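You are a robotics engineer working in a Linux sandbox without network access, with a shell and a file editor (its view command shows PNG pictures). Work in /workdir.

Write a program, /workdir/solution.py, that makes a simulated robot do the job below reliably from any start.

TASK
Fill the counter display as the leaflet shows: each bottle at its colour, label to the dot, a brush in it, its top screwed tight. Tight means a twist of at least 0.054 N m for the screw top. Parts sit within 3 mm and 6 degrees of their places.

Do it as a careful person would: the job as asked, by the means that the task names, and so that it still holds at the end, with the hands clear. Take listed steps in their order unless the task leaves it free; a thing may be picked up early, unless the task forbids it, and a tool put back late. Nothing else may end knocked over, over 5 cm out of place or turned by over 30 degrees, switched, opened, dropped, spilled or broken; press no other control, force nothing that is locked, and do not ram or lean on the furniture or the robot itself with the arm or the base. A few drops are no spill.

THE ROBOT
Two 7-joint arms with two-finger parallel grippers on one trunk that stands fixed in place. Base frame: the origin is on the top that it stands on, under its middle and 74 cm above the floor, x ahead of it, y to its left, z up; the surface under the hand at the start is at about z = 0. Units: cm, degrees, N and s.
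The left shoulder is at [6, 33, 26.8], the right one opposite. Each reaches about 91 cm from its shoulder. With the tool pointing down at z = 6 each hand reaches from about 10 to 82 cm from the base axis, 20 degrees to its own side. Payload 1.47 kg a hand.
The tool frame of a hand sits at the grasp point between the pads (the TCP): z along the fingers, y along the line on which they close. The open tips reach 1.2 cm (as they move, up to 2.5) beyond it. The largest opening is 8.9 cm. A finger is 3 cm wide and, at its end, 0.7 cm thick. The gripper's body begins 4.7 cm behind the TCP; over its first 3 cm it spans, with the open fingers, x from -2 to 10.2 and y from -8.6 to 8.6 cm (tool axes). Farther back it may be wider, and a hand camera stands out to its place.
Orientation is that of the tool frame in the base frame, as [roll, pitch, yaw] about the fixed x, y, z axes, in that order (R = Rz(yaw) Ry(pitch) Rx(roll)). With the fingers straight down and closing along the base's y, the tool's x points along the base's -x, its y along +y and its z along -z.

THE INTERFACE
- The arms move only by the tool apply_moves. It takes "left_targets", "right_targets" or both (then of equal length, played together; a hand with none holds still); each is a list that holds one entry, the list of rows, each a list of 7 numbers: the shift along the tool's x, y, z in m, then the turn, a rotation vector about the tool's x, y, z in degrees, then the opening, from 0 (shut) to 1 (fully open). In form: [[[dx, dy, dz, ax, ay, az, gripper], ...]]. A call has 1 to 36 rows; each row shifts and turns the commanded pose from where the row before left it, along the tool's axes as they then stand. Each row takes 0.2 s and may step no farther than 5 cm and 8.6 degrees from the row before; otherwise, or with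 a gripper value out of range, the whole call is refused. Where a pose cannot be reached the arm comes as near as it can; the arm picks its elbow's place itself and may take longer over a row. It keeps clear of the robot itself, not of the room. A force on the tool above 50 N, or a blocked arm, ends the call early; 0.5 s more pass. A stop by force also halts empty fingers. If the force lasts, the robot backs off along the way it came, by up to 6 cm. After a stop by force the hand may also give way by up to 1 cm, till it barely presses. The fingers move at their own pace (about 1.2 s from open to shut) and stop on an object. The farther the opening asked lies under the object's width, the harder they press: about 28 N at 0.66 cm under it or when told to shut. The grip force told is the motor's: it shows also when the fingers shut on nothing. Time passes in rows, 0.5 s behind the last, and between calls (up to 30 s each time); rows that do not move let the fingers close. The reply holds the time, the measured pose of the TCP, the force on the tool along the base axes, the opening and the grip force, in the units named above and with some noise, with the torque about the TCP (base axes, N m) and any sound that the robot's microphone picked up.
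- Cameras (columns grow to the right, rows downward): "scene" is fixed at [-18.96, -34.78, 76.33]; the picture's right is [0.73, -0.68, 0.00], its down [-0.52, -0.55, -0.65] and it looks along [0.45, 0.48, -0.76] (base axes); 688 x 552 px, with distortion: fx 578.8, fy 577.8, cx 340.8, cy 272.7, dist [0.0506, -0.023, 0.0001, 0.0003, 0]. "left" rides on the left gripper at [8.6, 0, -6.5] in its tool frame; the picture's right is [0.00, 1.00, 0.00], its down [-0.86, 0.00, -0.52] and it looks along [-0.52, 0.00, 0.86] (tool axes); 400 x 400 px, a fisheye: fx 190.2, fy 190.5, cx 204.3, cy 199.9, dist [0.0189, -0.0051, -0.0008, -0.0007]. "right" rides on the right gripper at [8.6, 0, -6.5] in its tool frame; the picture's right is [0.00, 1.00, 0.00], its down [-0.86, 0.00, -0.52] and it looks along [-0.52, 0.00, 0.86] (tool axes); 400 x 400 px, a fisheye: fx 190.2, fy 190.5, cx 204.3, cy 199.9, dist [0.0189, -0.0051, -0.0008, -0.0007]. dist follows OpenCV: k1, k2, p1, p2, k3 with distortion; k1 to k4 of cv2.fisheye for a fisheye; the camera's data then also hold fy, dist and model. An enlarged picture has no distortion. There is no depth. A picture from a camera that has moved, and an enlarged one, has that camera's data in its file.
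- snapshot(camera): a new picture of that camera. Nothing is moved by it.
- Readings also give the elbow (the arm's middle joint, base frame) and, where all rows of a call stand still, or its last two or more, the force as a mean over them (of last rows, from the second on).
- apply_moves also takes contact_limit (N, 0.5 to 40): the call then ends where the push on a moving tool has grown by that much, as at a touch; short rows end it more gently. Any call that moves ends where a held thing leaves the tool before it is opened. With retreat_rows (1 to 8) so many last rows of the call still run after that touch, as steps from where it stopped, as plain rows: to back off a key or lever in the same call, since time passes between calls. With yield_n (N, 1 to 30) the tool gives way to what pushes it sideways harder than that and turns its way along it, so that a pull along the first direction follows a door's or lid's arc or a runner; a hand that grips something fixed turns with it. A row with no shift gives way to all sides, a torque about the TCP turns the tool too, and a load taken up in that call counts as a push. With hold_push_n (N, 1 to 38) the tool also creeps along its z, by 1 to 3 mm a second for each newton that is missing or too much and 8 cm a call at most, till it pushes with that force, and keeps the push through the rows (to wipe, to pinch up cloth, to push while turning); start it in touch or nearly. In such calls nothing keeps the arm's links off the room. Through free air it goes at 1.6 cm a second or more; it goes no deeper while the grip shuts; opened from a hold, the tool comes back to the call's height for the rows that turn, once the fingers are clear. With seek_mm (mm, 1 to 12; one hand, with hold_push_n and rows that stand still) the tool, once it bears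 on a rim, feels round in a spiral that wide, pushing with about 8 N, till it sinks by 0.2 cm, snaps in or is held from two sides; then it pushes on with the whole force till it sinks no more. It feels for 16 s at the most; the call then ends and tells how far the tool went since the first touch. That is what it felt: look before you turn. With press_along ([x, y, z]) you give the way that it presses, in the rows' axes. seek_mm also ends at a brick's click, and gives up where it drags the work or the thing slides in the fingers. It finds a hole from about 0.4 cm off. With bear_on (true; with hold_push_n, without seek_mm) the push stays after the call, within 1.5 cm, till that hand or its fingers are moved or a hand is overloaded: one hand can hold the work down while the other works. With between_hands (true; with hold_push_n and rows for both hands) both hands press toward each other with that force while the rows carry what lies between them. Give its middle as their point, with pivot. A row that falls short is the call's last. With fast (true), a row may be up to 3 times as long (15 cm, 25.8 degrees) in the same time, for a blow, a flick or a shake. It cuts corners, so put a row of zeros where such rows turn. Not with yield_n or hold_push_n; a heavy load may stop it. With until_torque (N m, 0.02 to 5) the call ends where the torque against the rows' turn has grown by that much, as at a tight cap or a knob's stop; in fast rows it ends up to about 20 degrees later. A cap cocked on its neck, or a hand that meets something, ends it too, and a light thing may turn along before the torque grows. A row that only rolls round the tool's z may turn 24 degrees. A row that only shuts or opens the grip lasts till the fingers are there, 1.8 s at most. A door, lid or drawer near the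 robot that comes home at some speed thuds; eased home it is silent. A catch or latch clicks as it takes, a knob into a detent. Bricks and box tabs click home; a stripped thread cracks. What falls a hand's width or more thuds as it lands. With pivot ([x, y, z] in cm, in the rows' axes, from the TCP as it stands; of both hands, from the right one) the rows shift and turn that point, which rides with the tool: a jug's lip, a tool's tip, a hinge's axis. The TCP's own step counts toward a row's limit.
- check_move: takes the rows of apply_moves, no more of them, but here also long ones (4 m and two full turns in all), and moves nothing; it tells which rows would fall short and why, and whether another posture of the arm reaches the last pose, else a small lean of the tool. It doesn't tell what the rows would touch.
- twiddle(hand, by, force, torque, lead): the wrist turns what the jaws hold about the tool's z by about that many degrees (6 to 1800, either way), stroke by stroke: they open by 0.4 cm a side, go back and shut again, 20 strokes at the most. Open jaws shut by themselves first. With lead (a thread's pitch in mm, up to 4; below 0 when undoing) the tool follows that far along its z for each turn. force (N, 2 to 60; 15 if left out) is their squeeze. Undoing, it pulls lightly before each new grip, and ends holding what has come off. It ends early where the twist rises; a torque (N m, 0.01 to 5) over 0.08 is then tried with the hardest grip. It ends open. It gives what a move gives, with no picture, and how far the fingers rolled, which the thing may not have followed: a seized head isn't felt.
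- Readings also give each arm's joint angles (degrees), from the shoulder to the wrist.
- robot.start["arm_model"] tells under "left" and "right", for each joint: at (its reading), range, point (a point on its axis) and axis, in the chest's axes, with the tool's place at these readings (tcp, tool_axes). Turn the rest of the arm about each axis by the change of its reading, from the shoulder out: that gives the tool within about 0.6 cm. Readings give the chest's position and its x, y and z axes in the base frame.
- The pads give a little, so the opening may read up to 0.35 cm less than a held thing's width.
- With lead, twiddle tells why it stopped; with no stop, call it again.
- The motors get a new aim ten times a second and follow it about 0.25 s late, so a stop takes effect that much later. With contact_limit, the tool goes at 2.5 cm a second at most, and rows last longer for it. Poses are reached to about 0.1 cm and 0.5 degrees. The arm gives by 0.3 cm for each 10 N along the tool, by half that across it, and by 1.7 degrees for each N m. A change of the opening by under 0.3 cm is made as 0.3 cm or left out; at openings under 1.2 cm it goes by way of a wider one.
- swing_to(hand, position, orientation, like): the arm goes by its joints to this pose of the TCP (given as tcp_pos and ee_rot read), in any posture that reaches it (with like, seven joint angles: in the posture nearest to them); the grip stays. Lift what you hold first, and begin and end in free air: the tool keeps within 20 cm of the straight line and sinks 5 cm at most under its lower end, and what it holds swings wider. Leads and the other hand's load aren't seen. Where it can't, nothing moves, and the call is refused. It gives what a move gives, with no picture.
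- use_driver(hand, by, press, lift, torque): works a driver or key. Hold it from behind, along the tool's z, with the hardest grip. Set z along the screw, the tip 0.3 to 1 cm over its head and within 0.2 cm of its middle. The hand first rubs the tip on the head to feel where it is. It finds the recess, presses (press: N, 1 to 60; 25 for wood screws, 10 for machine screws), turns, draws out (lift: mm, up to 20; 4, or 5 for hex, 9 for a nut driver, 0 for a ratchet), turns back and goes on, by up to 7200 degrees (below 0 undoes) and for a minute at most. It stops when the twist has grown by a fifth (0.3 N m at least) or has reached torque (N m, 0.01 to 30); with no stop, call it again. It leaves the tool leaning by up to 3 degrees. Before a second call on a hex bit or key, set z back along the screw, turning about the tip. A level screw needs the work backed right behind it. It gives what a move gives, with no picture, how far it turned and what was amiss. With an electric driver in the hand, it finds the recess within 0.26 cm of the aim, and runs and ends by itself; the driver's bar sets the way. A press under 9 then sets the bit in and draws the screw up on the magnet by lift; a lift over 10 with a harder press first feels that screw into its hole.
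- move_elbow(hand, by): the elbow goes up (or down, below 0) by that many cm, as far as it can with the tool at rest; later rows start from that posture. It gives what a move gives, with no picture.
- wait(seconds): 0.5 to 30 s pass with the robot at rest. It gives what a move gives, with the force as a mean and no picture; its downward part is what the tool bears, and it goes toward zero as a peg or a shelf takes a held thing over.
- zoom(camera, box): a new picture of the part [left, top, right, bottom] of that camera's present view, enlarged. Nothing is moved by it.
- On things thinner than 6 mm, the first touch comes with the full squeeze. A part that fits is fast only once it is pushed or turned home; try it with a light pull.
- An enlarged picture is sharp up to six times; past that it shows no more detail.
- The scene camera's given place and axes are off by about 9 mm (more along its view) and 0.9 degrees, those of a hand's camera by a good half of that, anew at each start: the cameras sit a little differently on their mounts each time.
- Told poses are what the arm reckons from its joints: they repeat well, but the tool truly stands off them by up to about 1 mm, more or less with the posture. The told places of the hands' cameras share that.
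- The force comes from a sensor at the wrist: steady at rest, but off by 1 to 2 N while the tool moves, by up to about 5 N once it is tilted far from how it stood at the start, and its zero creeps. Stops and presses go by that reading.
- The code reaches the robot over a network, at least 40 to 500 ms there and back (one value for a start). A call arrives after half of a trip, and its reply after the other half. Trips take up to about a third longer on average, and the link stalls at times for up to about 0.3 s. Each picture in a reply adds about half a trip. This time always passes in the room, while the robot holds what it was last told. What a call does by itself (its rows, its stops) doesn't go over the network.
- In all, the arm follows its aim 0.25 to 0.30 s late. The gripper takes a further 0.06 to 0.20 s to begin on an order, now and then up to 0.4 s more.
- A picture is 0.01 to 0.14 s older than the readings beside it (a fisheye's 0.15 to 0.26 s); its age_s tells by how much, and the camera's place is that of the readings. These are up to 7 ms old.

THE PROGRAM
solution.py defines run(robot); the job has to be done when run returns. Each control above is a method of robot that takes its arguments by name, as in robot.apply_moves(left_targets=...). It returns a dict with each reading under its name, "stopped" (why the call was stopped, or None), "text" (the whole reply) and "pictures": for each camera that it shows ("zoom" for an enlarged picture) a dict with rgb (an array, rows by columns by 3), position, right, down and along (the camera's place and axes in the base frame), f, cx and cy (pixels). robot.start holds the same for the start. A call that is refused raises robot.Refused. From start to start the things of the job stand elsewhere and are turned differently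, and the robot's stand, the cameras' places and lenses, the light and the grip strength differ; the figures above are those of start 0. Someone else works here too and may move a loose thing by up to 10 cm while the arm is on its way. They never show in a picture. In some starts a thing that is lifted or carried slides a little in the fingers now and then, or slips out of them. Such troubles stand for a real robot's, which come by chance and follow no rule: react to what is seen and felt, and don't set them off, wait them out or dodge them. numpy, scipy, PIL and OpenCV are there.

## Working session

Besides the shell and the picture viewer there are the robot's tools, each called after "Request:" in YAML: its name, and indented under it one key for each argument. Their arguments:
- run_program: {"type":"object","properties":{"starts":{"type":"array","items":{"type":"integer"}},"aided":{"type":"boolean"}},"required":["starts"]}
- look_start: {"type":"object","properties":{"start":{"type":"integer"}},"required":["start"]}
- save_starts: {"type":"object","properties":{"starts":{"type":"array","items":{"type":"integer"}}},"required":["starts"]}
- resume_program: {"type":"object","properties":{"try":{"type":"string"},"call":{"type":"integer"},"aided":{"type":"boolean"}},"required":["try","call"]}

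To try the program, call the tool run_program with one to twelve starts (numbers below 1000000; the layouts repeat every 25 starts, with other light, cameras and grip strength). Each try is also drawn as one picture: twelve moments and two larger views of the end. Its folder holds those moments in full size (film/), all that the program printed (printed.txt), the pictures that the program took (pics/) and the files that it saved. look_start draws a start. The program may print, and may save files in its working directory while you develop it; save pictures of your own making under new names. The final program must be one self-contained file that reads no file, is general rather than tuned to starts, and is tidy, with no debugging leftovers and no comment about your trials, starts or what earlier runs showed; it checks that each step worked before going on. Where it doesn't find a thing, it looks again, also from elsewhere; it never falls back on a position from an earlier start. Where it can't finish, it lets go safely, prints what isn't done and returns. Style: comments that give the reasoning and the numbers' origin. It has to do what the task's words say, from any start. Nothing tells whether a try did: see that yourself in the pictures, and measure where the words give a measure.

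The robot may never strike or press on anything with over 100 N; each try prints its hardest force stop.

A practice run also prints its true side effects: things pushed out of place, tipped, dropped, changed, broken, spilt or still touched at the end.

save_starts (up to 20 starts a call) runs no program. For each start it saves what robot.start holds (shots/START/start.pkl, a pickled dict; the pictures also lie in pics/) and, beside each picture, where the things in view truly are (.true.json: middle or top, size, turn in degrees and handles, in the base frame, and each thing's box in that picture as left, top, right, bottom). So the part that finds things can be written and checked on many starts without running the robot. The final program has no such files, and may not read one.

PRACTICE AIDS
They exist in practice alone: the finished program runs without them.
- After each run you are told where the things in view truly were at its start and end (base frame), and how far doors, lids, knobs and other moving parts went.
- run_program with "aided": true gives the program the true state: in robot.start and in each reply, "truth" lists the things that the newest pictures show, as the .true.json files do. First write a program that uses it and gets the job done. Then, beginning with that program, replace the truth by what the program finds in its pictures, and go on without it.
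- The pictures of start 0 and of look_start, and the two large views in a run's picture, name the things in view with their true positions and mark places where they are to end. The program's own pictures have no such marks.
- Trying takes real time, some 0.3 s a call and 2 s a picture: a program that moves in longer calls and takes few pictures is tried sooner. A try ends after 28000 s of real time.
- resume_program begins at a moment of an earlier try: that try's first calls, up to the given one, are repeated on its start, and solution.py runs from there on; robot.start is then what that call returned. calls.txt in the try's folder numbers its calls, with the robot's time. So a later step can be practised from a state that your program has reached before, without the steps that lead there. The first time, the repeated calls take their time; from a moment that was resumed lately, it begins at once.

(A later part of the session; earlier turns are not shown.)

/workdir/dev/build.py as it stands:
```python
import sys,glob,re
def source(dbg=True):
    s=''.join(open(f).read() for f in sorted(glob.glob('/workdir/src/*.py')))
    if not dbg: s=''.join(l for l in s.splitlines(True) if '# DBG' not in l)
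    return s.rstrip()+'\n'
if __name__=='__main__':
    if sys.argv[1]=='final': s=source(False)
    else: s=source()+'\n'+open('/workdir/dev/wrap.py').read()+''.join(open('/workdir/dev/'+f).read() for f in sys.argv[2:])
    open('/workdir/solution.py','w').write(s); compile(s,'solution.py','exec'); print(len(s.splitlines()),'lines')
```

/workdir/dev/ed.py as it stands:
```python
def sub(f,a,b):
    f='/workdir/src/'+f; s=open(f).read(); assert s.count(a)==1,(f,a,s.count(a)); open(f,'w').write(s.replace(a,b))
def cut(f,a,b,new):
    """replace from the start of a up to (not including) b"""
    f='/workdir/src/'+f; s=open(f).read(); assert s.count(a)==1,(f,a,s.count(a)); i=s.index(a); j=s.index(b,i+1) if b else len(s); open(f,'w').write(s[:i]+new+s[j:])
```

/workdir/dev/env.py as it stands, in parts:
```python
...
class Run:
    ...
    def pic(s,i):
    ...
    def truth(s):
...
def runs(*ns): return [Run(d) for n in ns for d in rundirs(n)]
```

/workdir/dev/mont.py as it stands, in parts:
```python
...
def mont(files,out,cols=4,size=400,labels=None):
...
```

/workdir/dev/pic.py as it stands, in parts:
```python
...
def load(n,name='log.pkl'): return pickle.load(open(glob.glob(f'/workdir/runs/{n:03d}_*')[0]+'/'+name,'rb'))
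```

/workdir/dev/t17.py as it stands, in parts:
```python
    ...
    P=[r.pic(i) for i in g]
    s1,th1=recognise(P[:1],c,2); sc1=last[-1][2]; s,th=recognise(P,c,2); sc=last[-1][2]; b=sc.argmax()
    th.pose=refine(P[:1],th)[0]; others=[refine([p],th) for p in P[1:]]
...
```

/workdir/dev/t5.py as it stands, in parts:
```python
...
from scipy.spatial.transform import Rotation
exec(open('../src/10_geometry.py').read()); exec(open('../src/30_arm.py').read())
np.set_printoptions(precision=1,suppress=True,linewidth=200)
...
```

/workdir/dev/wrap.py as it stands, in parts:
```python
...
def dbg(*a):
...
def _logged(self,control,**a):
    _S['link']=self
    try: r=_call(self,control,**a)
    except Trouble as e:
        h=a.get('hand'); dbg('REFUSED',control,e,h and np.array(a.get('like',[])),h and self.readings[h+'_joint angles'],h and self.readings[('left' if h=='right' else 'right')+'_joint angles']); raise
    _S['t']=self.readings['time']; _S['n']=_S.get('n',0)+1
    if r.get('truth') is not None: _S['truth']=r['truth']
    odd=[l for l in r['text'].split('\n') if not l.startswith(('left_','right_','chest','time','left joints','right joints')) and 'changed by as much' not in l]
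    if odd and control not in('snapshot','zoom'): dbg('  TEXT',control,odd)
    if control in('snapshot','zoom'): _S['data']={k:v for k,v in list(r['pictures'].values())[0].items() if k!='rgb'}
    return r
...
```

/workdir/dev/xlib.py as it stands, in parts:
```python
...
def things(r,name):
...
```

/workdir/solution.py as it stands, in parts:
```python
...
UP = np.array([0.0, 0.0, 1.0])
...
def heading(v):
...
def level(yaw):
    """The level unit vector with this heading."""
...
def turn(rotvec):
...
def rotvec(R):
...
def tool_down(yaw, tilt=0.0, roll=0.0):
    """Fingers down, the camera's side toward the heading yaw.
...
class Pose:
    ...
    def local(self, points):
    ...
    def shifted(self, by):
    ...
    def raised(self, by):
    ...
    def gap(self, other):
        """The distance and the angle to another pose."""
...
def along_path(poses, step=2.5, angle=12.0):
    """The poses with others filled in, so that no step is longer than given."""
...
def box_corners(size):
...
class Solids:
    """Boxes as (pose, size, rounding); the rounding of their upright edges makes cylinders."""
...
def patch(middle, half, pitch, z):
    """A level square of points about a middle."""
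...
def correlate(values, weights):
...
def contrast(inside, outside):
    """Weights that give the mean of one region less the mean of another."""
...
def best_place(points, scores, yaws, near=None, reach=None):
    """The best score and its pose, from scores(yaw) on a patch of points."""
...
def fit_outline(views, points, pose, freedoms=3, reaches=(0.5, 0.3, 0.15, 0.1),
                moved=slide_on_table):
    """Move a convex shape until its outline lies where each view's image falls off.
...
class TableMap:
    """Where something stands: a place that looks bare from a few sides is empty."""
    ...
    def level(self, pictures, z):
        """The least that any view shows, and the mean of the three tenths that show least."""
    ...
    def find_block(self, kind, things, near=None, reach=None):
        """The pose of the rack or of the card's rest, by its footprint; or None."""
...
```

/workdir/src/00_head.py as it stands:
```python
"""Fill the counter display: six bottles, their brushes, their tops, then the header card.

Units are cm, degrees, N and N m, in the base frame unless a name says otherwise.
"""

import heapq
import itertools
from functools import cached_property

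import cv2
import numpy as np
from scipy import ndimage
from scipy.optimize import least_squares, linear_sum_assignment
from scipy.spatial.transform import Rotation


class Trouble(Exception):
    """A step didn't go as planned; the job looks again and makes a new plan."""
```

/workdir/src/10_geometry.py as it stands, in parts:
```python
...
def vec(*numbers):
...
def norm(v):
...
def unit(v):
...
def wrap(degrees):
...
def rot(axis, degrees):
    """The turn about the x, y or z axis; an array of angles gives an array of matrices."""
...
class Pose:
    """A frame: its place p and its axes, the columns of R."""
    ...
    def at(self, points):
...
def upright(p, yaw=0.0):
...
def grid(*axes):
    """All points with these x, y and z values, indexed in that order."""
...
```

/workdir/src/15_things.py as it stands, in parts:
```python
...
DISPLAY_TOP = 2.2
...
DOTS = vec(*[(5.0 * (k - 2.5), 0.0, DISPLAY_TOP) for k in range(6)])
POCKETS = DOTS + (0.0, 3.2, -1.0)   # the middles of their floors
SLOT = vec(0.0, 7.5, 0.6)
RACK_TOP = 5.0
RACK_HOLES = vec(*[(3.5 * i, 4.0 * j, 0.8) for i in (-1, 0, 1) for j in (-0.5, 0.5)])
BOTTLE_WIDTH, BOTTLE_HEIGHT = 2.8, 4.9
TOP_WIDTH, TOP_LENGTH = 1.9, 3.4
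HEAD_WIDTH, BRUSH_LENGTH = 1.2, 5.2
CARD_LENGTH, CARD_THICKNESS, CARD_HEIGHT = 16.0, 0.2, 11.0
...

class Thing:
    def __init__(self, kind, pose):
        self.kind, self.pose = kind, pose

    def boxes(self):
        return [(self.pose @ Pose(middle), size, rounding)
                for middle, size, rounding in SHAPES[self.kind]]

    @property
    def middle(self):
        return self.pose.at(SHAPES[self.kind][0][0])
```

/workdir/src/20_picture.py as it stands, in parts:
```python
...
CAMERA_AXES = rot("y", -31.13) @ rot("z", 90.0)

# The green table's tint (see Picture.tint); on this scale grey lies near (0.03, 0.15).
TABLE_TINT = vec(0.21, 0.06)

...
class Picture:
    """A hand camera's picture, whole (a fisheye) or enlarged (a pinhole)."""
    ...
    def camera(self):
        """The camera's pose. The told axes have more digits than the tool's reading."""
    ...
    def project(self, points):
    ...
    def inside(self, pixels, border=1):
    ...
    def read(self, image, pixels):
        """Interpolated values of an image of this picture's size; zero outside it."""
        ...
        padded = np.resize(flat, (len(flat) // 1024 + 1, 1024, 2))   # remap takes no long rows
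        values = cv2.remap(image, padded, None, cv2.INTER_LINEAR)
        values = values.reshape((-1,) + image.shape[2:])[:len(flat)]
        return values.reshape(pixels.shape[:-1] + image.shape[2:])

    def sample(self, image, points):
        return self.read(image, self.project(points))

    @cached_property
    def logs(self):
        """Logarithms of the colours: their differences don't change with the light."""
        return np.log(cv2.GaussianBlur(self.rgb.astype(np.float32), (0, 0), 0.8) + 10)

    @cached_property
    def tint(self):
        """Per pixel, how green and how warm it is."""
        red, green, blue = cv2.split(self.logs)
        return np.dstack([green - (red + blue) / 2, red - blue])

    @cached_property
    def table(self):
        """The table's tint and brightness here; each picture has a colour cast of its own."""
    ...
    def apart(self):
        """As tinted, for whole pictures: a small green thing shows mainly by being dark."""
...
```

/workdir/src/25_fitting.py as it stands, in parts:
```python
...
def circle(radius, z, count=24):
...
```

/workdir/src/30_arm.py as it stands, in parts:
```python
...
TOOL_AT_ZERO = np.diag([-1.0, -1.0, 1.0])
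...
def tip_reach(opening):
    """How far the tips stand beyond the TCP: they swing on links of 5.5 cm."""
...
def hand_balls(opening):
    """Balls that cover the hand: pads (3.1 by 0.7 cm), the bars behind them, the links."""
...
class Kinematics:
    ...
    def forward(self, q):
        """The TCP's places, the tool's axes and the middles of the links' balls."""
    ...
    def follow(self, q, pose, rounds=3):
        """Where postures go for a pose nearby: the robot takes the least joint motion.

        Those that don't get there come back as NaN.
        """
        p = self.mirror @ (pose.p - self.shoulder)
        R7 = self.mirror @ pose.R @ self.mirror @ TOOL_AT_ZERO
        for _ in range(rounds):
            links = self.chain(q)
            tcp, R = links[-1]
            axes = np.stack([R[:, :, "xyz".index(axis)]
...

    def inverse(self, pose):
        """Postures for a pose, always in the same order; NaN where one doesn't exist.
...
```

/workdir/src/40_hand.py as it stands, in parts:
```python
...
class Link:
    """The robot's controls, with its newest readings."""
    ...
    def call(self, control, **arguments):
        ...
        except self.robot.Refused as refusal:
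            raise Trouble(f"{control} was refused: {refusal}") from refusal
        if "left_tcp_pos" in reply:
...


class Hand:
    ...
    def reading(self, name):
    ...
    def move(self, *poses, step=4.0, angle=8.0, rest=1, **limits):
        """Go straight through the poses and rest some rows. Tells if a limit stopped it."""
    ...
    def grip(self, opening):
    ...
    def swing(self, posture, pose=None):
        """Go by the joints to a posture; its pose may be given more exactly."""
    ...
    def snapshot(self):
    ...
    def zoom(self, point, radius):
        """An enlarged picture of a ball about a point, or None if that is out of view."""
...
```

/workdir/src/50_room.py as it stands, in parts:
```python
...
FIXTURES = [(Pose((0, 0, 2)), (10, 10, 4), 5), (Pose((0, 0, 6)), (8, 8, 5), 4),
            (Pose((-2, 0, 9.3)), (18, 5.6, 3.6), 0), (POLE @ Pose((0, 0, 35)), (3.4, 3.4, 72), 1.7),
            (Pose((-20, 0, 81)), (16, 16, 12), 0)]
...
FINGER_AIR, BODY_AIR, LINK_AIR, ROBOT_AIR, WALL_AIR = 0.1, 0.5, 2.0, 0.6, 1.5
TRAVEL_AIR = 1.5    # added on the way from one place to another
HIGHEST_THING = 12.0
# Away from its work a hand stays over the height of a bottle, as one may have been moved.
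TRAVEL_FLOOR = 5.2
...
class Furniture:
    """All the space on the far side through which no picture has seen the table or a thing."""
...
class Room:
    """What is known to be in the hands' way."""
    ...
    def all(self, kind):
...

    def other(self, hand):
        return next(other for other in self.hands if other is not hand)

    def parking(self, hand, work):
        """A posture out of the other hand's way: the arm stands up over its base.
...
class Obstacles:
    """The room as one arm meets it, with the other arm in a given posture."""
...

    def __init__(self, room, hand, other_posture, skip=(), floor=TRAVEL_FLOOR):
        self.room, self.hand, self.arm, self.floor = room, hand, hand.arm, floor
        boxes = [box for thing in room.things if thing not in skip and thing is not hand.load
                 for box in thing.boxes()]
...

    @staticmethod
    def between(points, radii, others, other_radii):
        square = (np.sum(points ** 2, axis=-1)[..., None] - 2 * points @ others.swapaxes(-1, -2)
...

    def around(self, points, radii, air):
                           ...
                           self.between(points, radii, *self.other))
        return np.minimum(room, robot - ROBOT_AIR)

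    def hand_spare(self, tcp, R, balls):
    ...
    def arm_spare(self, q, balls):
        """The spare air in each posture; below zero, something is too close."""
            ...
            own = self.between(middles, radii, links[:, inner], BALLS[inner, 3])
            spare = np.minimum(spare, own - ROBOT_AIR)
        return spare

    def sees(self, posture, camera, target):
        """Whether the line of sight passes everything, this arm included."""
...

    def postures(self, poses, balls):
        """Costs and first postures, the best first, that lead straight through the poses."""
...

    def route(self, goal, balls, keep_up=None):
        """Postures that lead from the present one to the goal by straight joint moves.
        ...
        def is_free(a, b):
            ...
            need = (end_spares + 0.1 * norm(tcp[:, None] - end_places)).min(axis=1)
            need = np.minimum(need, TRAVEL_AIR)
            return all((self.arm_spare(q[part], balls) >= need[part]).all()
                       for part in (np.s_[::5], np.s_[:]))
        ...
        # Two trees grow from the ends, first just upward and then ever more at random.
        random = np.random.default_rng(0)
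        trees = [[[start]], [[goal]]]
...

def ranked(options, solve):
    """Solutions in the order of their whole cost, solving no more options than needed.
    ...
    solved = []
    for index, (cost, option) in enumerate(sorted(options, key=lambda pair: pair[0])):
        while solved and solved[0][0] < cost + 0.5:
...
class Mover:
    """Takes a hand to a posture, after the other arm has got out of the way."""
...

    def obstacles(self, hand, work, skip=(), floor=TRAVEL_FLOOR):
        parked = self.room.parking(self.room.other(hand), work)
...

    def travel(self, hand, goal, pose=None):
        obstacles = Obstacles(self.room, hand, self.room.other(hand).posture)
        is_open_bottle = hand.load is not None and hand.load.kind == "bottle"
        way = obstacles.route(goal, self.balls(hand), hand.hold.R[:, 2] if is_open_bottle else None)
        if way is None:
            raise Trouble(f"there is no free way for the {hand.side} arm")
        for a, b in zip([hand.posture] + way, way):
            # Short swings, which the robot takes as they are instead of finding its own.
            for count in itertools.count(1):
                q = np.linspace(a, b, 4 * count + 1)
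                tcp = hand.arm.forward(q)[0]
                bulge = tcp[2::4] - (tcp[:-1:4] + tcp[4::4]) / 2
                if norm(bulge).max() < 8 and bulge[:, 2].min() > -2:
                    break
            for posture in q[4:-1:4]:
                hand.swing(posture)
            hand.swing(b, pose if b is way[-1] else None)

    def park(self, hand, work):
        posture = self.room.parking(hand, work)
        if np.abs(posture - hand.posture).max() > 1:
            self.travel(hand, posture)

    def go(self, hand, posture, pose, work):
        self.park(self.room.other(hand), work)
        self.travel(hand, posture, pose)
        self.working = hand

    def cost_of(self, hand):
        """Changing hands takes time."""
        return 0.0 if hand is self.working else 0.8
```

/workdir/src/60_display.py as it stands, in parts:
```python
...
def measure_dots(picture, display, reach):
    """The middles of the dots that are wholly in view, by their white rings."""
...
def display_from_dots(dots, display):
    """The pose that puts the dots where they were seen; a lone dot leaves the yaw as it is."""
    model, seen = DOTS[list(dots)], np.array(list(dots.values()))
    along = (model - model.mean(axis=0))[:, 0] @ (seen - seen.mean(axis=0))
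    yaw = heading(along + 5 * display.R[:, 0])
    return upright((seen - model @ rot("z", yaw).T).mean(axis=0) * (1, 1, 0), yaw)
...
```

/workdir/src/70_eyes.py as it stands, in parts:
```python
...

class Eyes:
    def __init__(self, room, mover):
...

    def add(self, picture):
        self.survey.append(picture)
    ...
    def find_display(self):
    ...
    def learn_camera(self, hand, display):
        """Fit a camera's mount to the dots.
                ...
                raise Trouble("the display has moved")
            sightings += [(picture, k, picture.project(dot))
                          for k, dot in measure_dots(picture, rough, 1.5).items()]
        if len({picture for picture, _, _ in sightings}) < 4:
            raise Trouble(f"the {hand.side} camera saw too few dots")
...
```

View /workdir/view/a.png

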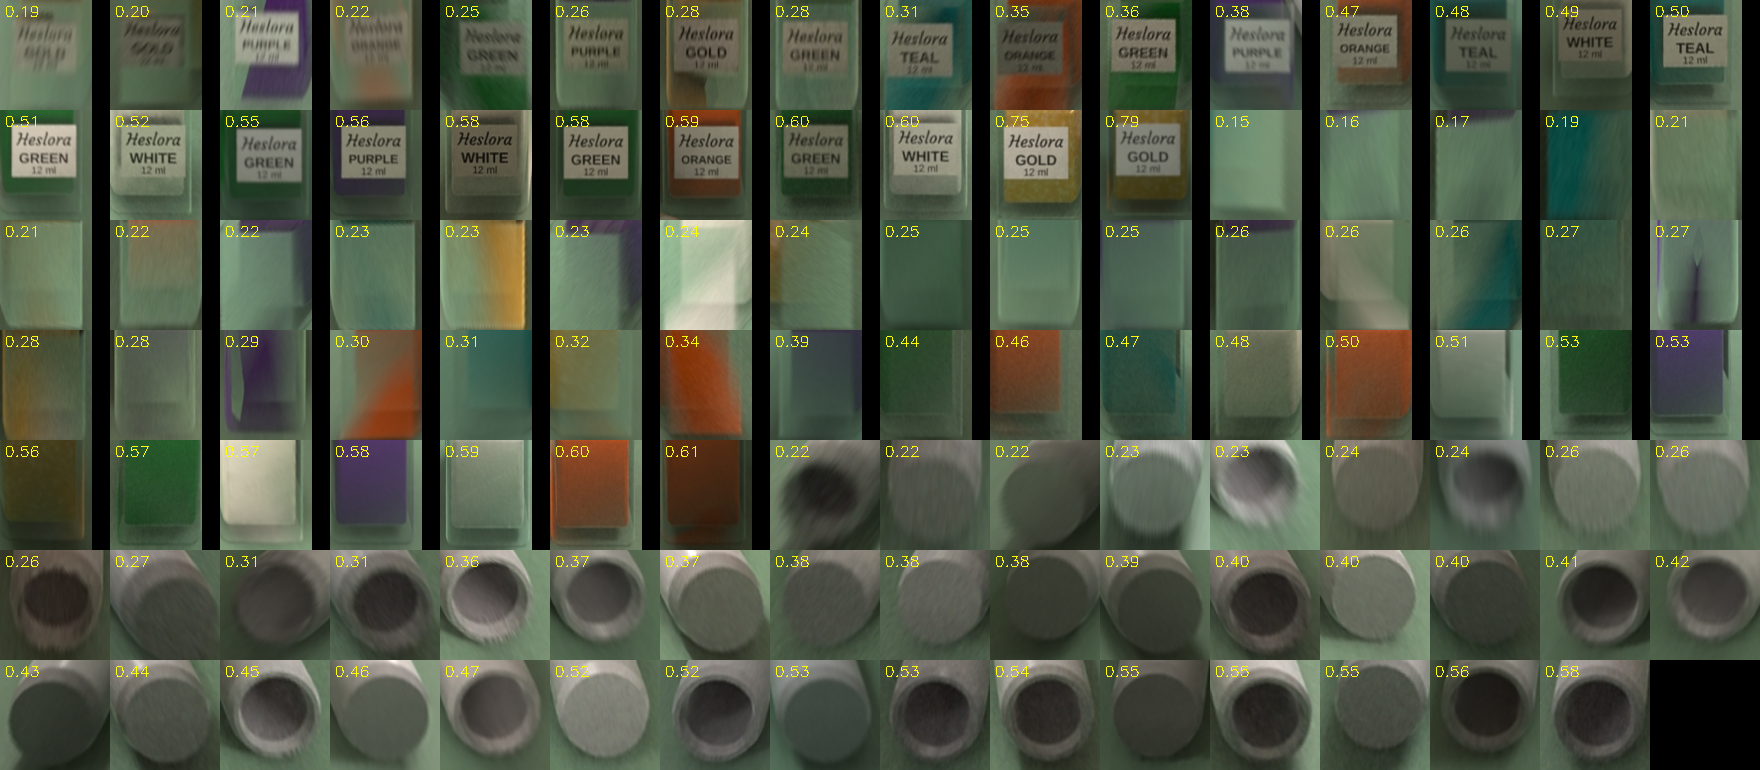

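```bash
cd /workdir; cat >> src/66_close.py <<'E'
def inked(picture, face, half):
    """How much fine dark print a face bears, in lines along its x."""
    steps = np.linspace(-1, 1, 48)
    points = face.at(grid(half[0] * steps, half[1] * steps, [0])[:, :, 0])
    bright = picture.sample(picture.logs, points).mean(axis=2)
    lines = cv2.morphologyEx(cv2.blur(bright, (1, 5)), cv2.MORPH_BLACKHAT, np.ones((1, 17)))
    return float(lines.mean())


def hollow(picture, face, radii):
    """How much darker a bore is than the ring round it."""
    bore, ring = (picture.sample(picture.logs, face.at(circle(radius, 0))).mean(axis=1)
                  for radius in radii)
    return float(np.median(ring - bore))


E
cat > dev/t19.py <<'E'
from env import *
out=pickle.load(open('/tmp/ex.pkl','rb')); R={r.n:r for r in runs(19)}; A=[];B=[];N=[]
for n,g,b,sc,sc1,e,kind,p,Rm,t,_ in out:
    if sc.max()<.69: continue
    pose=Pose(p,Rm)
    for i in g:
        P=R[n].pic(i)
        if b==0 and t:
            for k in range(4):
                F=pose@upright((0,0,0),90*k)@Pose((0,-1.4,2.15),rot('x',90)); c=unit(P.camera.p-F.p)@F.R[:,2]
                if c>.15: A.append((abs(wrap(F.yaw-t['yaw']))<30,c,inked(P,F,(.75,.8))))
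            F=pose@Pose((0,0,3.5)); c=unit(P.camera.p-F.p)@F.R[:,2]; N.append((c,hollow(P,F,(.2,.95))))
        if b in(1,3):
            for k in range(2):
                F=pose@(Pose((0,0,0),rot('x',180)) if k==0 else Pose((0,0,3.4))); c=unit(P.camera.p-F.p)@F.R[:,2]
                if c>.2: B.append((c,hollow(P,F,(.45,.78))))
A=np.array(A); np.set_printoptions(precision=3)
print('label',np.sort(A[A[:,0]==1,2])[:10],'plain',np.sort(A[A[:,0]==0,2])[-10:])
B=np.array(B); print(np.sort(B[B[:,0]>.3,1]).round(2)); print(np.sort(B[B[:,0]<.3,1]).round(2))
for r in R.values():
    t=[t for t in r.truth() if 'card' in t['name']][0]; o=[]
    for i,e in enumerate(r.log):
        if e['tag']=='view' and e['args'][1]==12 or e['data'].get('model')=='fisheye':
            P=r.pic(i)
            for k in(0,1):
                F=upright(t['centre'],t['yaw']+180*k)@Pose((0,-.1,0.5),rot('x',90)); c=unit(P.camera.p-F.p)@F.R[:,2]
                if c>.2 and (e['tag']=='view' or k==1) and P.inside(P.project(F.at([(-7,4,0),(7,4,0)]))).all(): o.append((k,e['tag'][0],round(c,2),round(inked(P,F,(6.5,3.5)),3)))
    print(r.n,[' '.join(map(str,x)) for x in o][-6:])
E
cd dev; python3 t19.py
```

```text
label [0.02  0.027 0.031 0.064 0.078 0.084 0.089 0.094 0.094 0.094] plain [0.01  0.011 0.011 0.013 0.013 0.013 0.016 0.017 0.019 0.02 ]
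[-0.09 -0.03 -0.02 -0.02 -0.01 -0.01 -0.01 -0.01 -0.01 -0.01 -0.   -0.   -0.   -0.   -0.   -0.   -0.   -0.   -0.    0.    0.    0.    0.    0.    0.    0.    0.    0.    0.    0.    0.    0.    0.
  0.01  0.01  0.01  0.01  0.01  0.02  0.03  0.03  0.04  0.13  0.16  0.25  0.33  0.4   0.46  0.49  0.5   0.5   0.5   0.57]
[-0.03 -0.02 -0.02 -0.   -0.    0.01  0.02  0.04  0.11  0.38  0.48]
3 ['1 o 0.3 0.022', '1 o 0.32 0.02', '1 o 0.24 0.014', '0 v 0.65 0.074', '1 v 0.33 0.033']
5 ['1 m 0.27 0.024', '1 o 0.53 0.049', '1 o 0.51 0.052', '1 o 0.32 0.025', '0 v 0.62 0.074', '1 v 0.33 0.067']
9 ['1 o 0.32 0.022', '0 v 0.61 0.08']
13 ['1 m 0.29 0.037', '1 o 0.24 0.018', '1 o 0.25 0.011', '1 o 0.26 0.01', '0 v 0.65 0.084', '1 v 0.36 0.067']
17 ['1 o 0.31 0.021', '0 v 0.64 0.078', '1 v 0.34 0.047']
20 ['1 o 0.22 0.017', '1 o 0.23 0.013', '0 v 0.65 0.073']
21 ['1 o 0.25 0.015', '0 v 0.63 0.068', '1 v 0.33 0.038']
24 ['1 o 0.22 0.019', '1 o 0.21 0.013', '0 v 0.65 0.078']
```

```bash
cd /workdir; cat > dev/t20.py <<'E'
from env import *
ims=[];lab=[]
for r in runs(19)[:6]:
    t=[t for t in r.truth() if 'card' in t['name']][0]
    for i,e in enumerate(r.log):
        if e['tag']=='view' and e['args'][1]==12:
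            P=r.pic(i)
            for k in(0,1):
                F=upright(t['centre'],t['yaw']+180*k)@Pose((0,-.1,0),rot('x',90)); c=unit(P.camera.p-F.p)@F.R[:,2]
                if c>.2: ims.append(P.sample(P.rgb,F.at(grid(np.arange(-9,9,.06),np.arange(6.5,-6.5,-.06),[0])[:,:,0].swapaxes(0,1)))[:,:,::-1].copy()); lab.append(f'{r.n} side{k}')
mont(ims,'/workdir/view/a.png',5,300,lab)
E
cd dev; python3 t20.py
```

```text
(no output)
```

View /workdir/view/a.png

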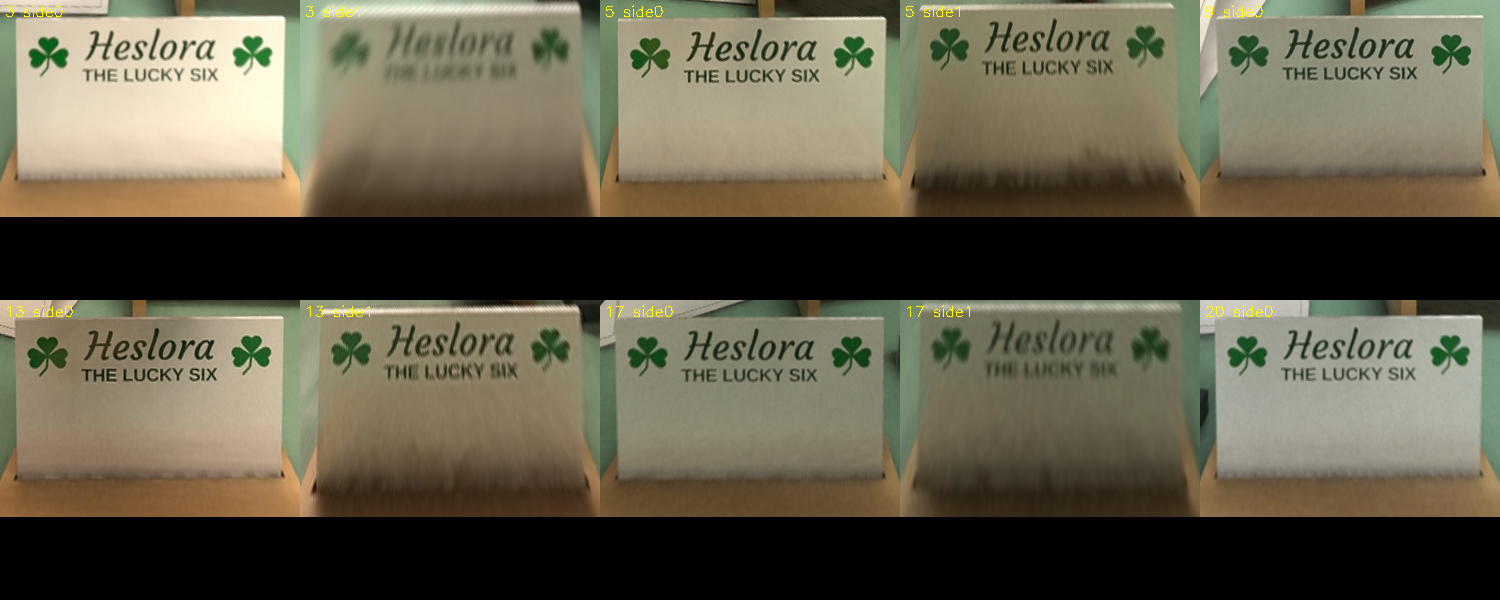

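```bash
cd /workdir; cat >> src/66_close.py <<'E'
def colour_at(picture, points):
    """A colour as a unit vector away from grey and the picture's own cast, by its strength."""
    tint = np.median(picture.sample(picture.tint, points), axis=0) - picture.table[0] + TABLE_TINT
    away = (tint - GREY_TINT) * (1.15, 1.0)
    return away / (norm(away) + 0.3)


E
cd dev; python3 - <<'E'
from ed import *
sub('20_picture.py','''# The green table's tint (see Picture.tint); on this scale grey lies near (0.03, 0.15).
TABLE_TINT = vec(0.21, 0.06)''','''# The tints (see Picture.tint) of the green table and of grey under the room's light.
TABLE_TINT, GREY_TINT = vec(0.21, 0.06), vec(0.03, 0.15)''')
E
cat > t21.py <<'E'
from env import *
out=pickle.load(open('/tmp/ex.pkl','rb'))
for r in runs(19):
    l=[l for l in open(r.d+'/trace.txt') if ' mount ' in l][-1]; D=upright(vec(*map(float,l.split('[')[3].split(']')[0].split())),float(l.split(']')[3].split()[0]))
    C=[[] for _ in range(6)]
    for i,e in enumerate(r.log):
        if e['tag']=='learn_camera':
            P=r.pic(i)
            for k in measure_dots(P,D,.5): C[k].append(colour_at(P,D.at(DOTS[k]+circle(.4,0))))
    C=np.array([np.median(c,0) for c in C]); B=[]
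    for n,g,b,sc,sc1,e,kind,p,Rm,t,_ in out:
        if n==r.n and b==0 and sc.max()>.69: P=r.pic(g[0]); B.append(colour_at(P,Pose(p,Rm).at(circle(.98,3.36))))
    B=np.array(B); M=norm(B[:,None]-C); i,j=linear_sum_assignment(M); o=np.argsort(j)
    if r.n==3: print(C.T)
    print(r.n,j[o],M[i,j][o],np.sort(M,1)[o,1],(M.argmin(1)==j).all())
E
python3 t21.py
```

```text
[[ 0.62 -0.02 -0.05  0.22  0.35 -0.64]
 [-0.11 -0.01  0.79  0.72 -0.66 -0.28]]
3 [0 1 2 3 4 5] [0.1  0.14 0.07 0.02 0.03 0.03] [0.65 0.63 0.25 0.26 0.61 0.68] True
5 [0 1 2 3 4 5] [0.08 0.13 0.1  0.06 0.01 0.02] [0.65 0.53 0.24 0.23 0.59 0.65] True
9 [0 1 2 3 4 5] [0.02 0.12 0.04 0.04 0.05 0.06] [0.64 0.59 0.26 0.25 0.67 0.76] True
13 [1 3 5] [0.11 0.04 0.05] [0.62 0.24 0.73] True
17 [0 1 3 4 5] [0.1  0.12 0.02 0.03 0.02] [0.71 0.56 0.27 0.63 0.65] True
20 [0 1 3 4 5] [0.03 0.15 0.02 0.1  0.1 ] [0.66 0.58 0.25 0.67 0.73] True
21 [0 1 2 3 5] [0.04 0.06 0.08 0.02 0.09] [0.67 0.67 0.24 0.26 0.69] True
24 [0 1 2 3 5] [0.02 0.25 0.06 0.01 0.1 ] [0.64 0.52 0.24 0.26 0.75] True
```

```bash
cd /workdir/dev; python3 - <<'E'
from ed import *
sub('00_head.py','import heapq','import copy\nimport heapq')
sub('30_arm.py','''        p = self.mirror @ (pose.p - self.shoulder)
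        R7 = self.mirror @ pose.R @ self.mirror @ TOOL_AT_ZERO
        for _ in range(rounds):''','''        p = (pose.p - self.shoulder) @ self.mirror
        R7 = self.mirror @ pose.R @ self.mirror @ TOOL_AT_ZERO
        for _ in range(rounds):''')
cut('15_things.py','class Thing:','    def boxes','''class Thing:
    def __init__(self, kind, pose, base=None):
        self.kind, self.pose = kind, pose
        self.base = base        # the rack, rest or display in which it sits
        self.home = None        # the number of its pocket, once it is in the display
        self.colour = None
        self.troubles = 0
        # How plainly each side shows its label or open end (see MARKS); NaN till it is seen.
        self.marks = np.full({"bottle": 4, "top": 2}.get(kind, 1), np.nan)

    @property
    def is_upright(self):
        return self.pose.R[2, 2] > 0.9

    @property
    def is_oriented(self):
        return self.marks[0] >= 1 or not np.isnan(self.marks[1:]).any()

''')
f='50_room.py'
sub(f,'''TRAVEL_AIR = 1.5    # added on the way from one place to another
''','''TRAVEL_AIR = 1.5    # added on the way from one place to another
SWING_AIR = 3.2     # swing_to refuses ways that pass nearer to the robot than about this
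''')
sub(f,'''    def other(self, hand):''','''    def shift(self, thing, pose):
        """Note a thing's new pose; what sits in it goes along."""
        for rider in self.things:
            if rider.base is thing:
                rider.pose = pose @ thing.pose.inverse() @ rider.pose
        thing.pose = pose

    def other(self, hand):''')
sub(f,'''    def __init__(self, room, hand, other_posture, skip=(), floor=TRAVEL_FLOOR):
        self.room, self.hand, self.arm, self.floor = room, hand, hand.arm, floor
''','''    def __init__(self, room, hand, other_posture, skip=()):
        self.room, self.hand, self.arm = room, hand, hand.arm
        self.floor, self.robot_air = 0.0, ROBOT_AIR
''')
sub(f,'''    @staticmethod
    def between(''','''    def for_swings(self, more_air=0.0):
        wider = copy.copy(self)
        wider.floor, wider.robot_air = TRAVEL_FLOOR, SWING_AIR + more_air
        return wider

    @staticmethod
    def between(''')
sub(f,'''        return np.minimum(room, robot - ROBOT_AIR)''','''        return np.minimum(room, 2 * (robot - self.robot_air))''')
sub(f,'own - ROBOT_AIR)','2 * (own - self.robot_air))')
cut(f,'    def postures(self','    def route(','''    def way_out(self, posture, balls, more_air=0.0):
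        """The nearest posture, in a straight line from this one, that has room for a swing."""
        wider = self.for_swings(more_air)
        if wider.arm_spare(posture[None], balls)[0] >= 0:
            return posture
        start = self.arm.pose(posture)
        least = min(0.0, self.arm_spare(posture[None], balls)[0] - 0.05)
        ways = vec(UP, *[unit(level(yaw) + UP * rise)
                         for rise in (1, 0) for yaw in range(0, 360, 30)])
        q = np.tile(posture, (len(ways), 1))
        for distance in range(2, 21, 2):
            reached = self.arm.follow(q, Pose(start.p + distance * ways, start.R))
            fine = (self.arm.slack(reached) > 1) & (np.abs(reached - q).max(axis=1) < 20)
            q, ways = reached[fine], ways[fine]
            fine = self.arm_spare(q, balls) >= least if len(q) else []
            q, ways = q[fine], ways[fine]
            if not len(q):
                return None
            spare = wider.arm_spare(q, balls)
            if spare.max() >= 0:
                return q[spare.argmax()]
        return None

    def postures(self, poses, balls, count=1):
        """The best postures that lead straight through the poses, as (cost, first, last)."""
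        path = along_path(poses, 3.0, 20.0)
        spare, _ = self.hand_spare(np.array([pose.p for pose in path]),
                                   np.array([pose.R for pose in path]), balls)
        if spare.min() < 0:
            return []
        first = self.arm.inverse(poses[0])
        first = first[self.arm.slack(first) > 3]
        # An upright elbow (third and fifth joint near zero) keeps the arm over the things
        # and clear of the post; a straight wrist or arm makes the joints race.
        cost = (np.abs(first[:, [2, 4]]).sum(axis=1) / 120 + np.abs(first[:, 0]) / 400
                + np.abs(first - self.hand.posture).max(axis=1) / 500
                + np.maximum(25 - np.abs(first[:, 5]), 0) / 10
                + np.maximum(50 - first[:, 3], 0) / 10)
        alive, q = np.arange(len(first)), first
        least = np.full(len(first), 1.5)
        for pose in path:
            if not len(alive):
                return []
            reached = self.arm.follow(q, pose)
            fine = (self.arm.slack(reached) > 2) & (np.abs(reached - q).max(axis=1) < 30)
            alive, q = alive[fine], reached[fine]
            if len(alive):
                least[alive] = np.minimum(least[alive], self.arm_spare(q, balls))
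                cost[alive] += np.maximum(10 - self.arm.slack(q), 0) / (10 * len(path))
                alive, q = alive[least[alive] >= 0], q[least[alive] >= 0]
        if not len(alive):
            return []
        cramped = self.for_swings().arm_spare(first[alive], balls) < 0
        cost = cost[alive] + (1.5 - least[alive]) * 0.8 + 0.7 * cramped
        best = ((cost[i], first[alive[i]], q[i]) for i in np.argsort(cost)[:count + 1])
        return list(itertools.islice((ends for ends in best if all(
            self.way_out(end, balls) is not None for end in ends[1:len(poses) + 1])), count))

    def free_roll(self, posture, balls, way):
        """How many degrees the tool can roll about its z, one way (1) or the other (-1)."""
        start, q = self.arm.pose(posture), [posture]
        for angle in range(15, 346, 15):
            reached = self.arm.follow(q[-1][None], start @ upright((0, 0, 0), way * angle))[0]
            if self.arm.slack(reached) < 1.5 or np.abs(reached - q[-1]).max() > 25:
                break
            q.append(reached)
        spare = self.arm_spare(np.array(q), balls)
        return 15 * (np.argmin(np.append(spare >= min(0, spare[0] - 0.05), False)) - 1)

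''')
sub(f,'''    def route(self, goal, balls, keep_up=None):''','''    def route(self, goal, balls, keep_up, seed):''')
sub(f,'default_rng(0)','default_rng(seed)')
sub(f,'''            need = np.minimum(need, TRAVEL_AIR)
''','''            need = np.minimum(need, TRAVEL_AIR if seed < 2 else 0.3)
''')
sub(f,'''def ranked(options, solve):''','''def ranked(options, solve, most=600):''')
sub(f,'''enumerate(sorted(options, key=lambda pair: pair[0])):''','''enumerate(sorted(options, key=lambda pair: pair[0])[:most]):''')
cut(f,'    def obstacles(self, hand, work','    @staticmethod\n    def balls','''    def obstacles(self, hand, work=None, skip=()):
        """With the other arm as it stands, or as it will be parked for work at this place."""
        other = self.room.other(hand)
        posture = other.posture if work is None else self.room.parking(other, work)
        return Obstacles(self.room, hand, posture, skip)

''')
cut(f,'    def travel(self','    def cost_of','''    def travel(self, hand, goal, pose=None):
        """Swing to a posture; out of a cramped place and into one, go in a straight line."""
        obstacles, balls = self.obstacles(hand), self.balls(hand)
        pose = pose or hand.arm.pose(goal)
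        is_open_bottle = hand.load is not None and hand.load.kind == "bottle"
        for attempt in range(4):
            more_air = (0.0, 1.5, 0.0, 3.0)[attempt]
            out, entry = (obstacles.way_out(q, balls, more_air) for q in (hand.posture, goal))
            if out is not None and np.any(out != hand.posture):
                by = hand.arm.pose(out).p - hand.arm.pose(hand.posture).p
                hand.move(hand.aim.shifted(by), rest=0)
            way = obstacles.for_swings(more_air).route(
                goal if entry is None else entry, balls,
                hand.hold.R[:, 2] if is_open_bottle else None, attempt)
            try:
                for posture in self.short_swings(hand, way or []):
                    hand.swing(posture, pose if np.all(posture == goal) else None)
            except Refusal:
                continue
            if way is not None:
                if np.any(way[-1] != goal):
                    hand.move(pose, rest=0)
                return
        raise Trouble(f"there is no free way for the {hand.side} arm")

    @staticmethod
    def short_swings(hand, way):
        """The way in swings so short that the robot takes them instead of finding its own."""
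        for a, b in zip([hand.posture] + way, way):
            for count in itertools.count(1):
                q = np.linspace(a, b, 4 * count + 1)
                tcp = hand.arm.forward(q)[0]
                bulge = tcp[2::4] - (tcp[:-1:4] + tcp[4::4]) / 2
                if norm(bulge).max() < 8 and bulge[:, 2].min() > -2:
                    break
            yield from (*q[4:-1:4], b)

    def park(self, hand, work):
        posture = self.room.parking(hand, work)
        if np.abs(posture - hand.posture).max() < 1:
            return
        q = np.linspace(np.append(hand.posture[0], posture[1:]), posture, 12)
        if self.obstacles(hand).for_swings().arm_spare(q, self.balls(hand)).min() < 0:
            self.stand_back(self.room.other(hand))
        self.travel(hand, posture)

    def stand_back(self, hand):
        """Take a hand to its own side, so that the other shoulder has room to turn."""
        obstacles = self.obstacles(hand)
        for yaw in (0, 45, -45, 90, -90, 180):
            pose = Pose((32, 0.6 * hand.arm.shoulder[1], 26), rot("z", yaw) @ hand.aim.R)
            for _, posture, _ in obstacles.postures([pose], self.balls(hand)):
                return self.travel(hand, posture, pose)
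        return None

    def go(self, hand, posture, pose, work):
        self.park(self.room.other(hand), work)
        self.working = hand
        self.travel(hand, posture, pose)

''')
sub('00_head.py','''new plan."""
''','''new plan."""


class Refusal(Trouble):
    """The robot refused a call, and nothing has moved."""
''')
sub('40_hand.py','raise Trouble(f"{control} was refused: {refusal}")','raise Refusal(str(refusal))')
f='20_picture.py'
sub(f,'''    @cached_property
    def tinted(self):
        """0 on the bare table, in light or shade, and 1 on anything from grey to gaudy."""
        off = norm((self.tint - self.table[0]) / (0.2, 0.5))
        return np.clip((off - 0.2) / 0.6, 0, 1).astype(np.float32)
''','''    def unlike(self, tint):
        """0 on a ground of this tint, in light or shade, and 1 on other colours or grey."""
        off = norm((self.tint - tint) / (0.2, 0.5))
        return np.clip((off - 0.2) / 0.6, 0, 1).astype(np.float32)

    @cached_property
    def tinted(self):
        return self.unlike(self.table[0])
''')
E
cat > ../src/66_close.py <<'E'
# ======================================================================================
# Small things in enlarged pictures: what they are, where, and which way round
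# ======================================================================================

def cylinder(radius, bottom, top):
    return np.vstack([circle(radius, bottom), circle(radius, top)])


# The convex part of each thing that stands out (of a bottle, the polish in its glass),
# and the faint parts that tell its ends apart.
CORES = {"bottle": box_corners((2.44, 2.44, 3.06)) + (0, 0, 1.83),
         "top": cylinder(TOP_WIDTH / 2, 0, TOP_LENGTH),
         "brush": cylinder(HEAD_WIDTH / 2, BRUSH_LENGTH - 1, BRUSH_LENGTH),
         "card": box_corners((CARD_LENGTH, CARD_THICKNESS, 9.8)) + (0, 0, 6.1)}
STEMS = {"bottle": cylinder(0.65, 3.7, BOTTLE_HEIGHT), "brush": cylinder(0.17, 0, 4.2)}

# How a thing can rest with its core over the origin, and the yaws that look different.
LYING = {"bottle": Pose((-1.83, 0, BOTTLE_WIDTH / 2), rot("y", 90)),
         "top": Pose((-TOP_LENGTH / 2, 0, TOP_WIDTH / 2), rot("y", 90)),
         "brush": Pose((-4.7, 0, 0.15), rot("y", 84))}
STANCES = [("bottle", Pose(), range(0, 90, 10)), ("top", Pose(), [0]),
           ("bottle", LYING["bottle"], range(0, 360, 10)), ("top", LYING["top"], range(0, 180, 10)),
           ("brush", LYING["brush"], range(0, 360, 6))]


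def plain_part(thing):
    """The core's points that can be relied on: a bottle's glass sides mirror the table."""
    points = CORES[thing.kind]
    if thing.kind == "bottle":
        return points[np.argsort(thing.pose.at(points)[:, 2])[4:]]
    return points


def match_shape(views, thing, turns, reach):
    """The score and pose, near a thing's own, at which its silhouettes fit the views best."""
    pitch, half = 0.1, 60
    middle = thing.pose.at(plain_part(thing).mean(axis=0))
    points = patch(middle, reach + 6, pitch, middle[2])
    shown = [np.where(picture.inside(picture.project(points)), picture.sample(image, points), 0.3)
             for picture, image in views]
    stem = [STEMS[thing.kind]] if thing.kind in STEMS and thing.base is None else []
    stance = thing.pose.shifted(-middle * (1, 1, 0))

    def shadow(parts, pose, eye):
        mask = np.zeros((2 * half + 1,) * 2, np.uint8)
        for part in parts:
            rays = pose.at(part) - eye
            on_plane = eye + rays * (middle[2] - eye[2]) / rays[:, 2:]
            cells = (on_plane - middle)[:, 1::-1] / pitch + half
            cv2.fillConvexPoly(mask, cv2.convexHull(np.int32(cells * 8)), 1, shift=3)
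        return mask

    def scores(yaw):
        pose, total = upright(middle * (1, 1, 0), yaw) @ stance, 0.0
        for (picture, _), image in zip(views, shown):
            plain = shadow([plain_part(thing)] + stem, pose, picture.camera.p)
            whole = shadow([CORES[thing.kind]] + stem, pose, picture.camera.p)
            rim = cv2.dilate(whole, np.ones((3, 3)), iterations=4) - whole
            total = total + correlate(image, contrast(plain, rim.astype(float))) / len(views)
        return total

    score, place = best_place(points, scores, turns, middle, reach)
    return score, place @ stance


def locate(pictures, thing, turns=(-10, 0, 10), reach=1.0):
    """A small thing's pose near its supposed one, and how well that fits, from 0 to 1."""
    views = [(picture, picture.tinted) for picture in pictures]
    if thing.base is not None:      # a brush's head, against the wood of the rack
        wood = thing.pose.at(circle(1.6, RACK_TOP - thing.pose.p[2]))
        views = [(p, p.unlike(np.median(p.sample(p.tint, wood), axis=0))) for p in pictures]
    is_round = thing.kind != "bottle" and abs(thing.pose.R[2, 2]) > 0.9
    score, pose = match_shape(views, thing, [0] if is_round else turns, reach)
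    pose, fitting, growth = fit_outline(views, plain_part(thing), pose, 2 if is_round else 3,
                                        far_only=thing.kind == "bottle")
    return (score + fitting * (abs(growth) < 0.12)) / 2, pose


def locate_card(picture, card):
    pale = np.minimum(picture.tinted, np.exp(picture.logs.min(axis=2) - picture.table[1]))
    pose, fitting, _ = fit_outline([(picture, pale)], CORES["card"], card.pose,
                                   reaches=(1.0, 0.6, 0.3, 0.2, 0.12))
    return fitting, pose


def recognise(pictures, near, reach):
    """How well the likeliest small thing about here fits, and that thing."""
    found = []
    for kind, stance, yaws in STANCES:
        score, pose = locate(pictures, Thing(kind, stance.shifted(near * (1, 1, 0))), yaws, reach)
        found.append((score, Thing(kind, pose)))
    dbg("recognise", near, np.array([score for score, _ in found]))  # DBG
    return max(found, key=lambda pair: pair[0])


def inked(picture, face):
    """How much fine dark print a face bears: 1 or more on a label, under 0.4 on glass."""
    steps = np.linspace(-0.78, 0.78, 48)
    bright = picture.sample(picture.logs, face.at(grid(steps, steps, [0])[:, :, 0])).mean(axis=2)
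    lines = cv2.morphologyEx(cv2.blur(bright, (1, 5)), cv2.MORPH_BLACKHAT, np.ones((1, 17)))
    return float(lines.mean()) / 0.06


def hollow(picture, face):
    """How much darker a bore is than its rim: 1 or more at a top's open end."""
    bore, rim = (picture.sample(picture.logs, face.at(circle(radius, 0))).mean(axis=1)
                 for radius in (0.45, 0.78))
    return float(np.median(rim - bore)) / 0.12


# The turns that leave a thing's shape as it is, the face (z outward) that tells them apart,
# and the measure of what marks that face.
MARKS = {"bottle": ([upright((0, 0, 0), 90 * k) for k in range(4)],
                    Pose((0, -BOTTLE_WIDTH / 2, 2.15), rot("x", 90)), inked),
         "top": ([Pose(), Pose((0, 0, TOP_LENGTH), rot("y", 180))],
                 Pose((0, 0, 0), rot("x", 180)), hollow)}


def faces(thing):
    turns, face, _ = MARKS[thing.kind]
    return [thing.pose @ turned @ face for turned in turns]


def read_marks(picture, thing):
    """Note what a picture shows of a thing's faces. Tells if that turned the thing's frame."""
    if thing.kind not in MARKS:
        return False
    turns, _, measure = MARKS[thing.kind]
    for k, face in enumerate(faces(thing)):
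        if unit(picture.camera.p - face.p) @ face.R[:, 2] > 0.33:
            thing.marks[k] = np.fmax(thing.marks[k], measure(picture, face))
    best = int(np.nan_to_num(thing.marks, nan=0.5).argmax())
    thing.pose, thing.marks = thing.pose @ turns[best], np.roll(thing.marks, -best)
    return best != 0


def colour_at(picture, points):
    """A colour as its way from grey, at most 1 long and free of the picture's own cast."""
    tint = np.median(picture.sample(picture.tint, points), axis=0) - picture.table[0] + TABLE_TINT
    away = (tint - GREY_TINT) * (1.15, 1.0)
    return away / (norm(away) + 0.3)


def polish_colour(picture, bottle):
    upper = bottle.pose.at(plain_part(bottle))
    return colour_at(picture, upper.mean(axis=0) + circle(0.98, 0))


E
python3 - <<'E'
from ed import *
f='70_eyes.py'
cut(f,'class Eyes:','    def add(self','''SIGHT_LINES = [UP] + [level(yaw) * np.cos(np.radians(rise)) + UP * np.sin(np.radians(rise))
                      for rise in (72, 55, 40) for yaw in range(0, 360, 20)]
GOOD_FIT = 0.69     # things fit by 0.75 or more, a riser's leg by 0.65 at most


def from_above(line):
    return np.degrees(np.arccos(min(line[2], 1.0))) / 12


class Eyes:
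    def __init__(self, room, mover):
        self.room, self.mover = room, mover
        self.survey = []    # whole pictures of the table as it stands now
        self.dot_colours = [[] for _ in DOTS]

    def take_up(self, options, target, skip=(), sight=True):
        """Bring a hand to the best of (cost, (hand, pose)) that sees the target."""
        obstacles = {hand: self.mover.obstacles(hand, target) for hand in self.room.hands}
        screens = {hand: self.mover.obstacles(hand, target, skip) for hand in self.room.hands}

        def solve(option):
            hand, pose = option
            if pose.p[2] - 2.5 < TRAVEL_FLOOR + 1:
                return None
            for cost, posture, _ in obstacles[hand].postures([pose], self.mover.balls(hand), 2):
                if not sight or screens[hand].sees(posture, pose.at(hand.mount.place), target):
                    return cost, (hand, posture, pose)
            return None

        options = [(cost + self.mover.cost_of(option[0]), option) for cost, option in options]
        for hand, posture, pose in itertools.islice(ranked(options, solve, 1500), 3):
            try:
                self.mover.go(hand, posture, pose, target)
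                hand.move(pose, rest=0)
                return hand
            except Trouble as trouble:
                dbg("view failed", trouble)  # DBG
                continue
        return None

    def look_from(self, cameras, target, skip=(), hands=None, sight=True):
        """Hold a camera at the best of (cost, place), with the target clear of the fingers."""
        options = []
        costs, places = vec(*[cost for cost, _ in cameras]), vec(*[p for _, p in cameras])
        for hand in hands or self.room.hands:
            if norm((target - hand.arm.shoulder)[:2]) > 85:
                continue
            for yaw, tilt in itertools.product(range(0, 360, 30), (10, -15, 35)):
                R = tool_down(yaw, tilt)
                right, down, along = ((target - places) @ R @ CAMERA_AXES).T
                sideways, upward = np.degrees(np.arctan2([right, -down], along))
                # The fingertips come into view 7 degrees under the picture's middle, and
                # the fisheye grows blurred toward its edge.
                cost = costs + (abs(tilt - 10) + np.hypot(sideways, upward)) / 80
                options += [(cost[i], (hand, Pose(places[i] - R @ hand.mount.place, R)))
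                            for i in np.flatnonzero((np.abs(sideways) < 30) & (upward > 4)
                                                    & (upward < 38))]
        return self.take_up(options, target, skip, sight)

    def close_up(self, target, radius, cost_of_line, skip=()):
        """An enlarged picture, along the best line of sight that a camera can take up."""
        cameras = [(cost_of_line(line) + more, target + (15 + radius + 8 * more) * line)
                   for line in SIGHT_LINES for more in (0, 1) if cost_of_line(line) < 5]
        hand = cameras and self.look_from(cameras, target, skip)
        return hand.zoom(target, radius) if hand else None

    def overview(self, x, y, height=38.0, hands=None):
        """Add a whole picture from about this place, looking down."""
        cameras = [(norm(vec(*shift)) / 6, vec(x, y, height) + shift)
                   for shift in itertools.product((0, 6), (-6, 0, 6), (0, 6))]
        hand = self.look_from(cameras, vec(x, y, 0), hands=hands, sight=False)
        return hand and self.add(hand.snapshot())

''')
sub(f,'''            sightings += [(picture, k, picture.project(dot))
                          for k, dot in measure_dots(picture, rough, 1.5).items()]
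''','''            for k, dot in measure_dots(picture, rough, 1.5).items():
                sightings.append((picture, k, picture.project(dot)))
                self.dot_colours[k].append(colour_at(picture, dot + circle(0.4, 0)))
''')
s=open('/workdir/src/'+f).read().rstrip()+'''

    def examine(self, spot):
        """The small thing at a spot of the map, or None."""
        pictures = [self.close_up(spot + UP * 1.7, 5, from_above)]
        if pictures[0] is None:
            return None
        score, thing = recognise(pictures, spot, 2.0)
        first = unit(pictures[0].camera.p - spot)
        if score > 0.45 and (score < 0.75 or first[2] < 0.85):
            second = self.close_up(spot + UP * 1.7, 5,
                                   lambda line: from_above(line) / 2 + 4 * (line @ first > 0.9))
            pictures += [second] if second else []
            score, thing = recognise(pictures, spot, 2.0)
        if score < GOOD_FIT:
            return None
        if thing.kind == "bottle":
            thing.colour = polish_colour(pictures[0], thing)
        for picture in pictures:
            read_marks(picture, thing)
        return thing

    def confirm(self, picture, thing):
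        """Measure a thing again; if it isn't there, forget it so that it is searched for."""
        score, pose = (0.0, None) if picture is None else (
            locate_card(picture, thing) if thing.kind == "card" else locate([picture], thing))
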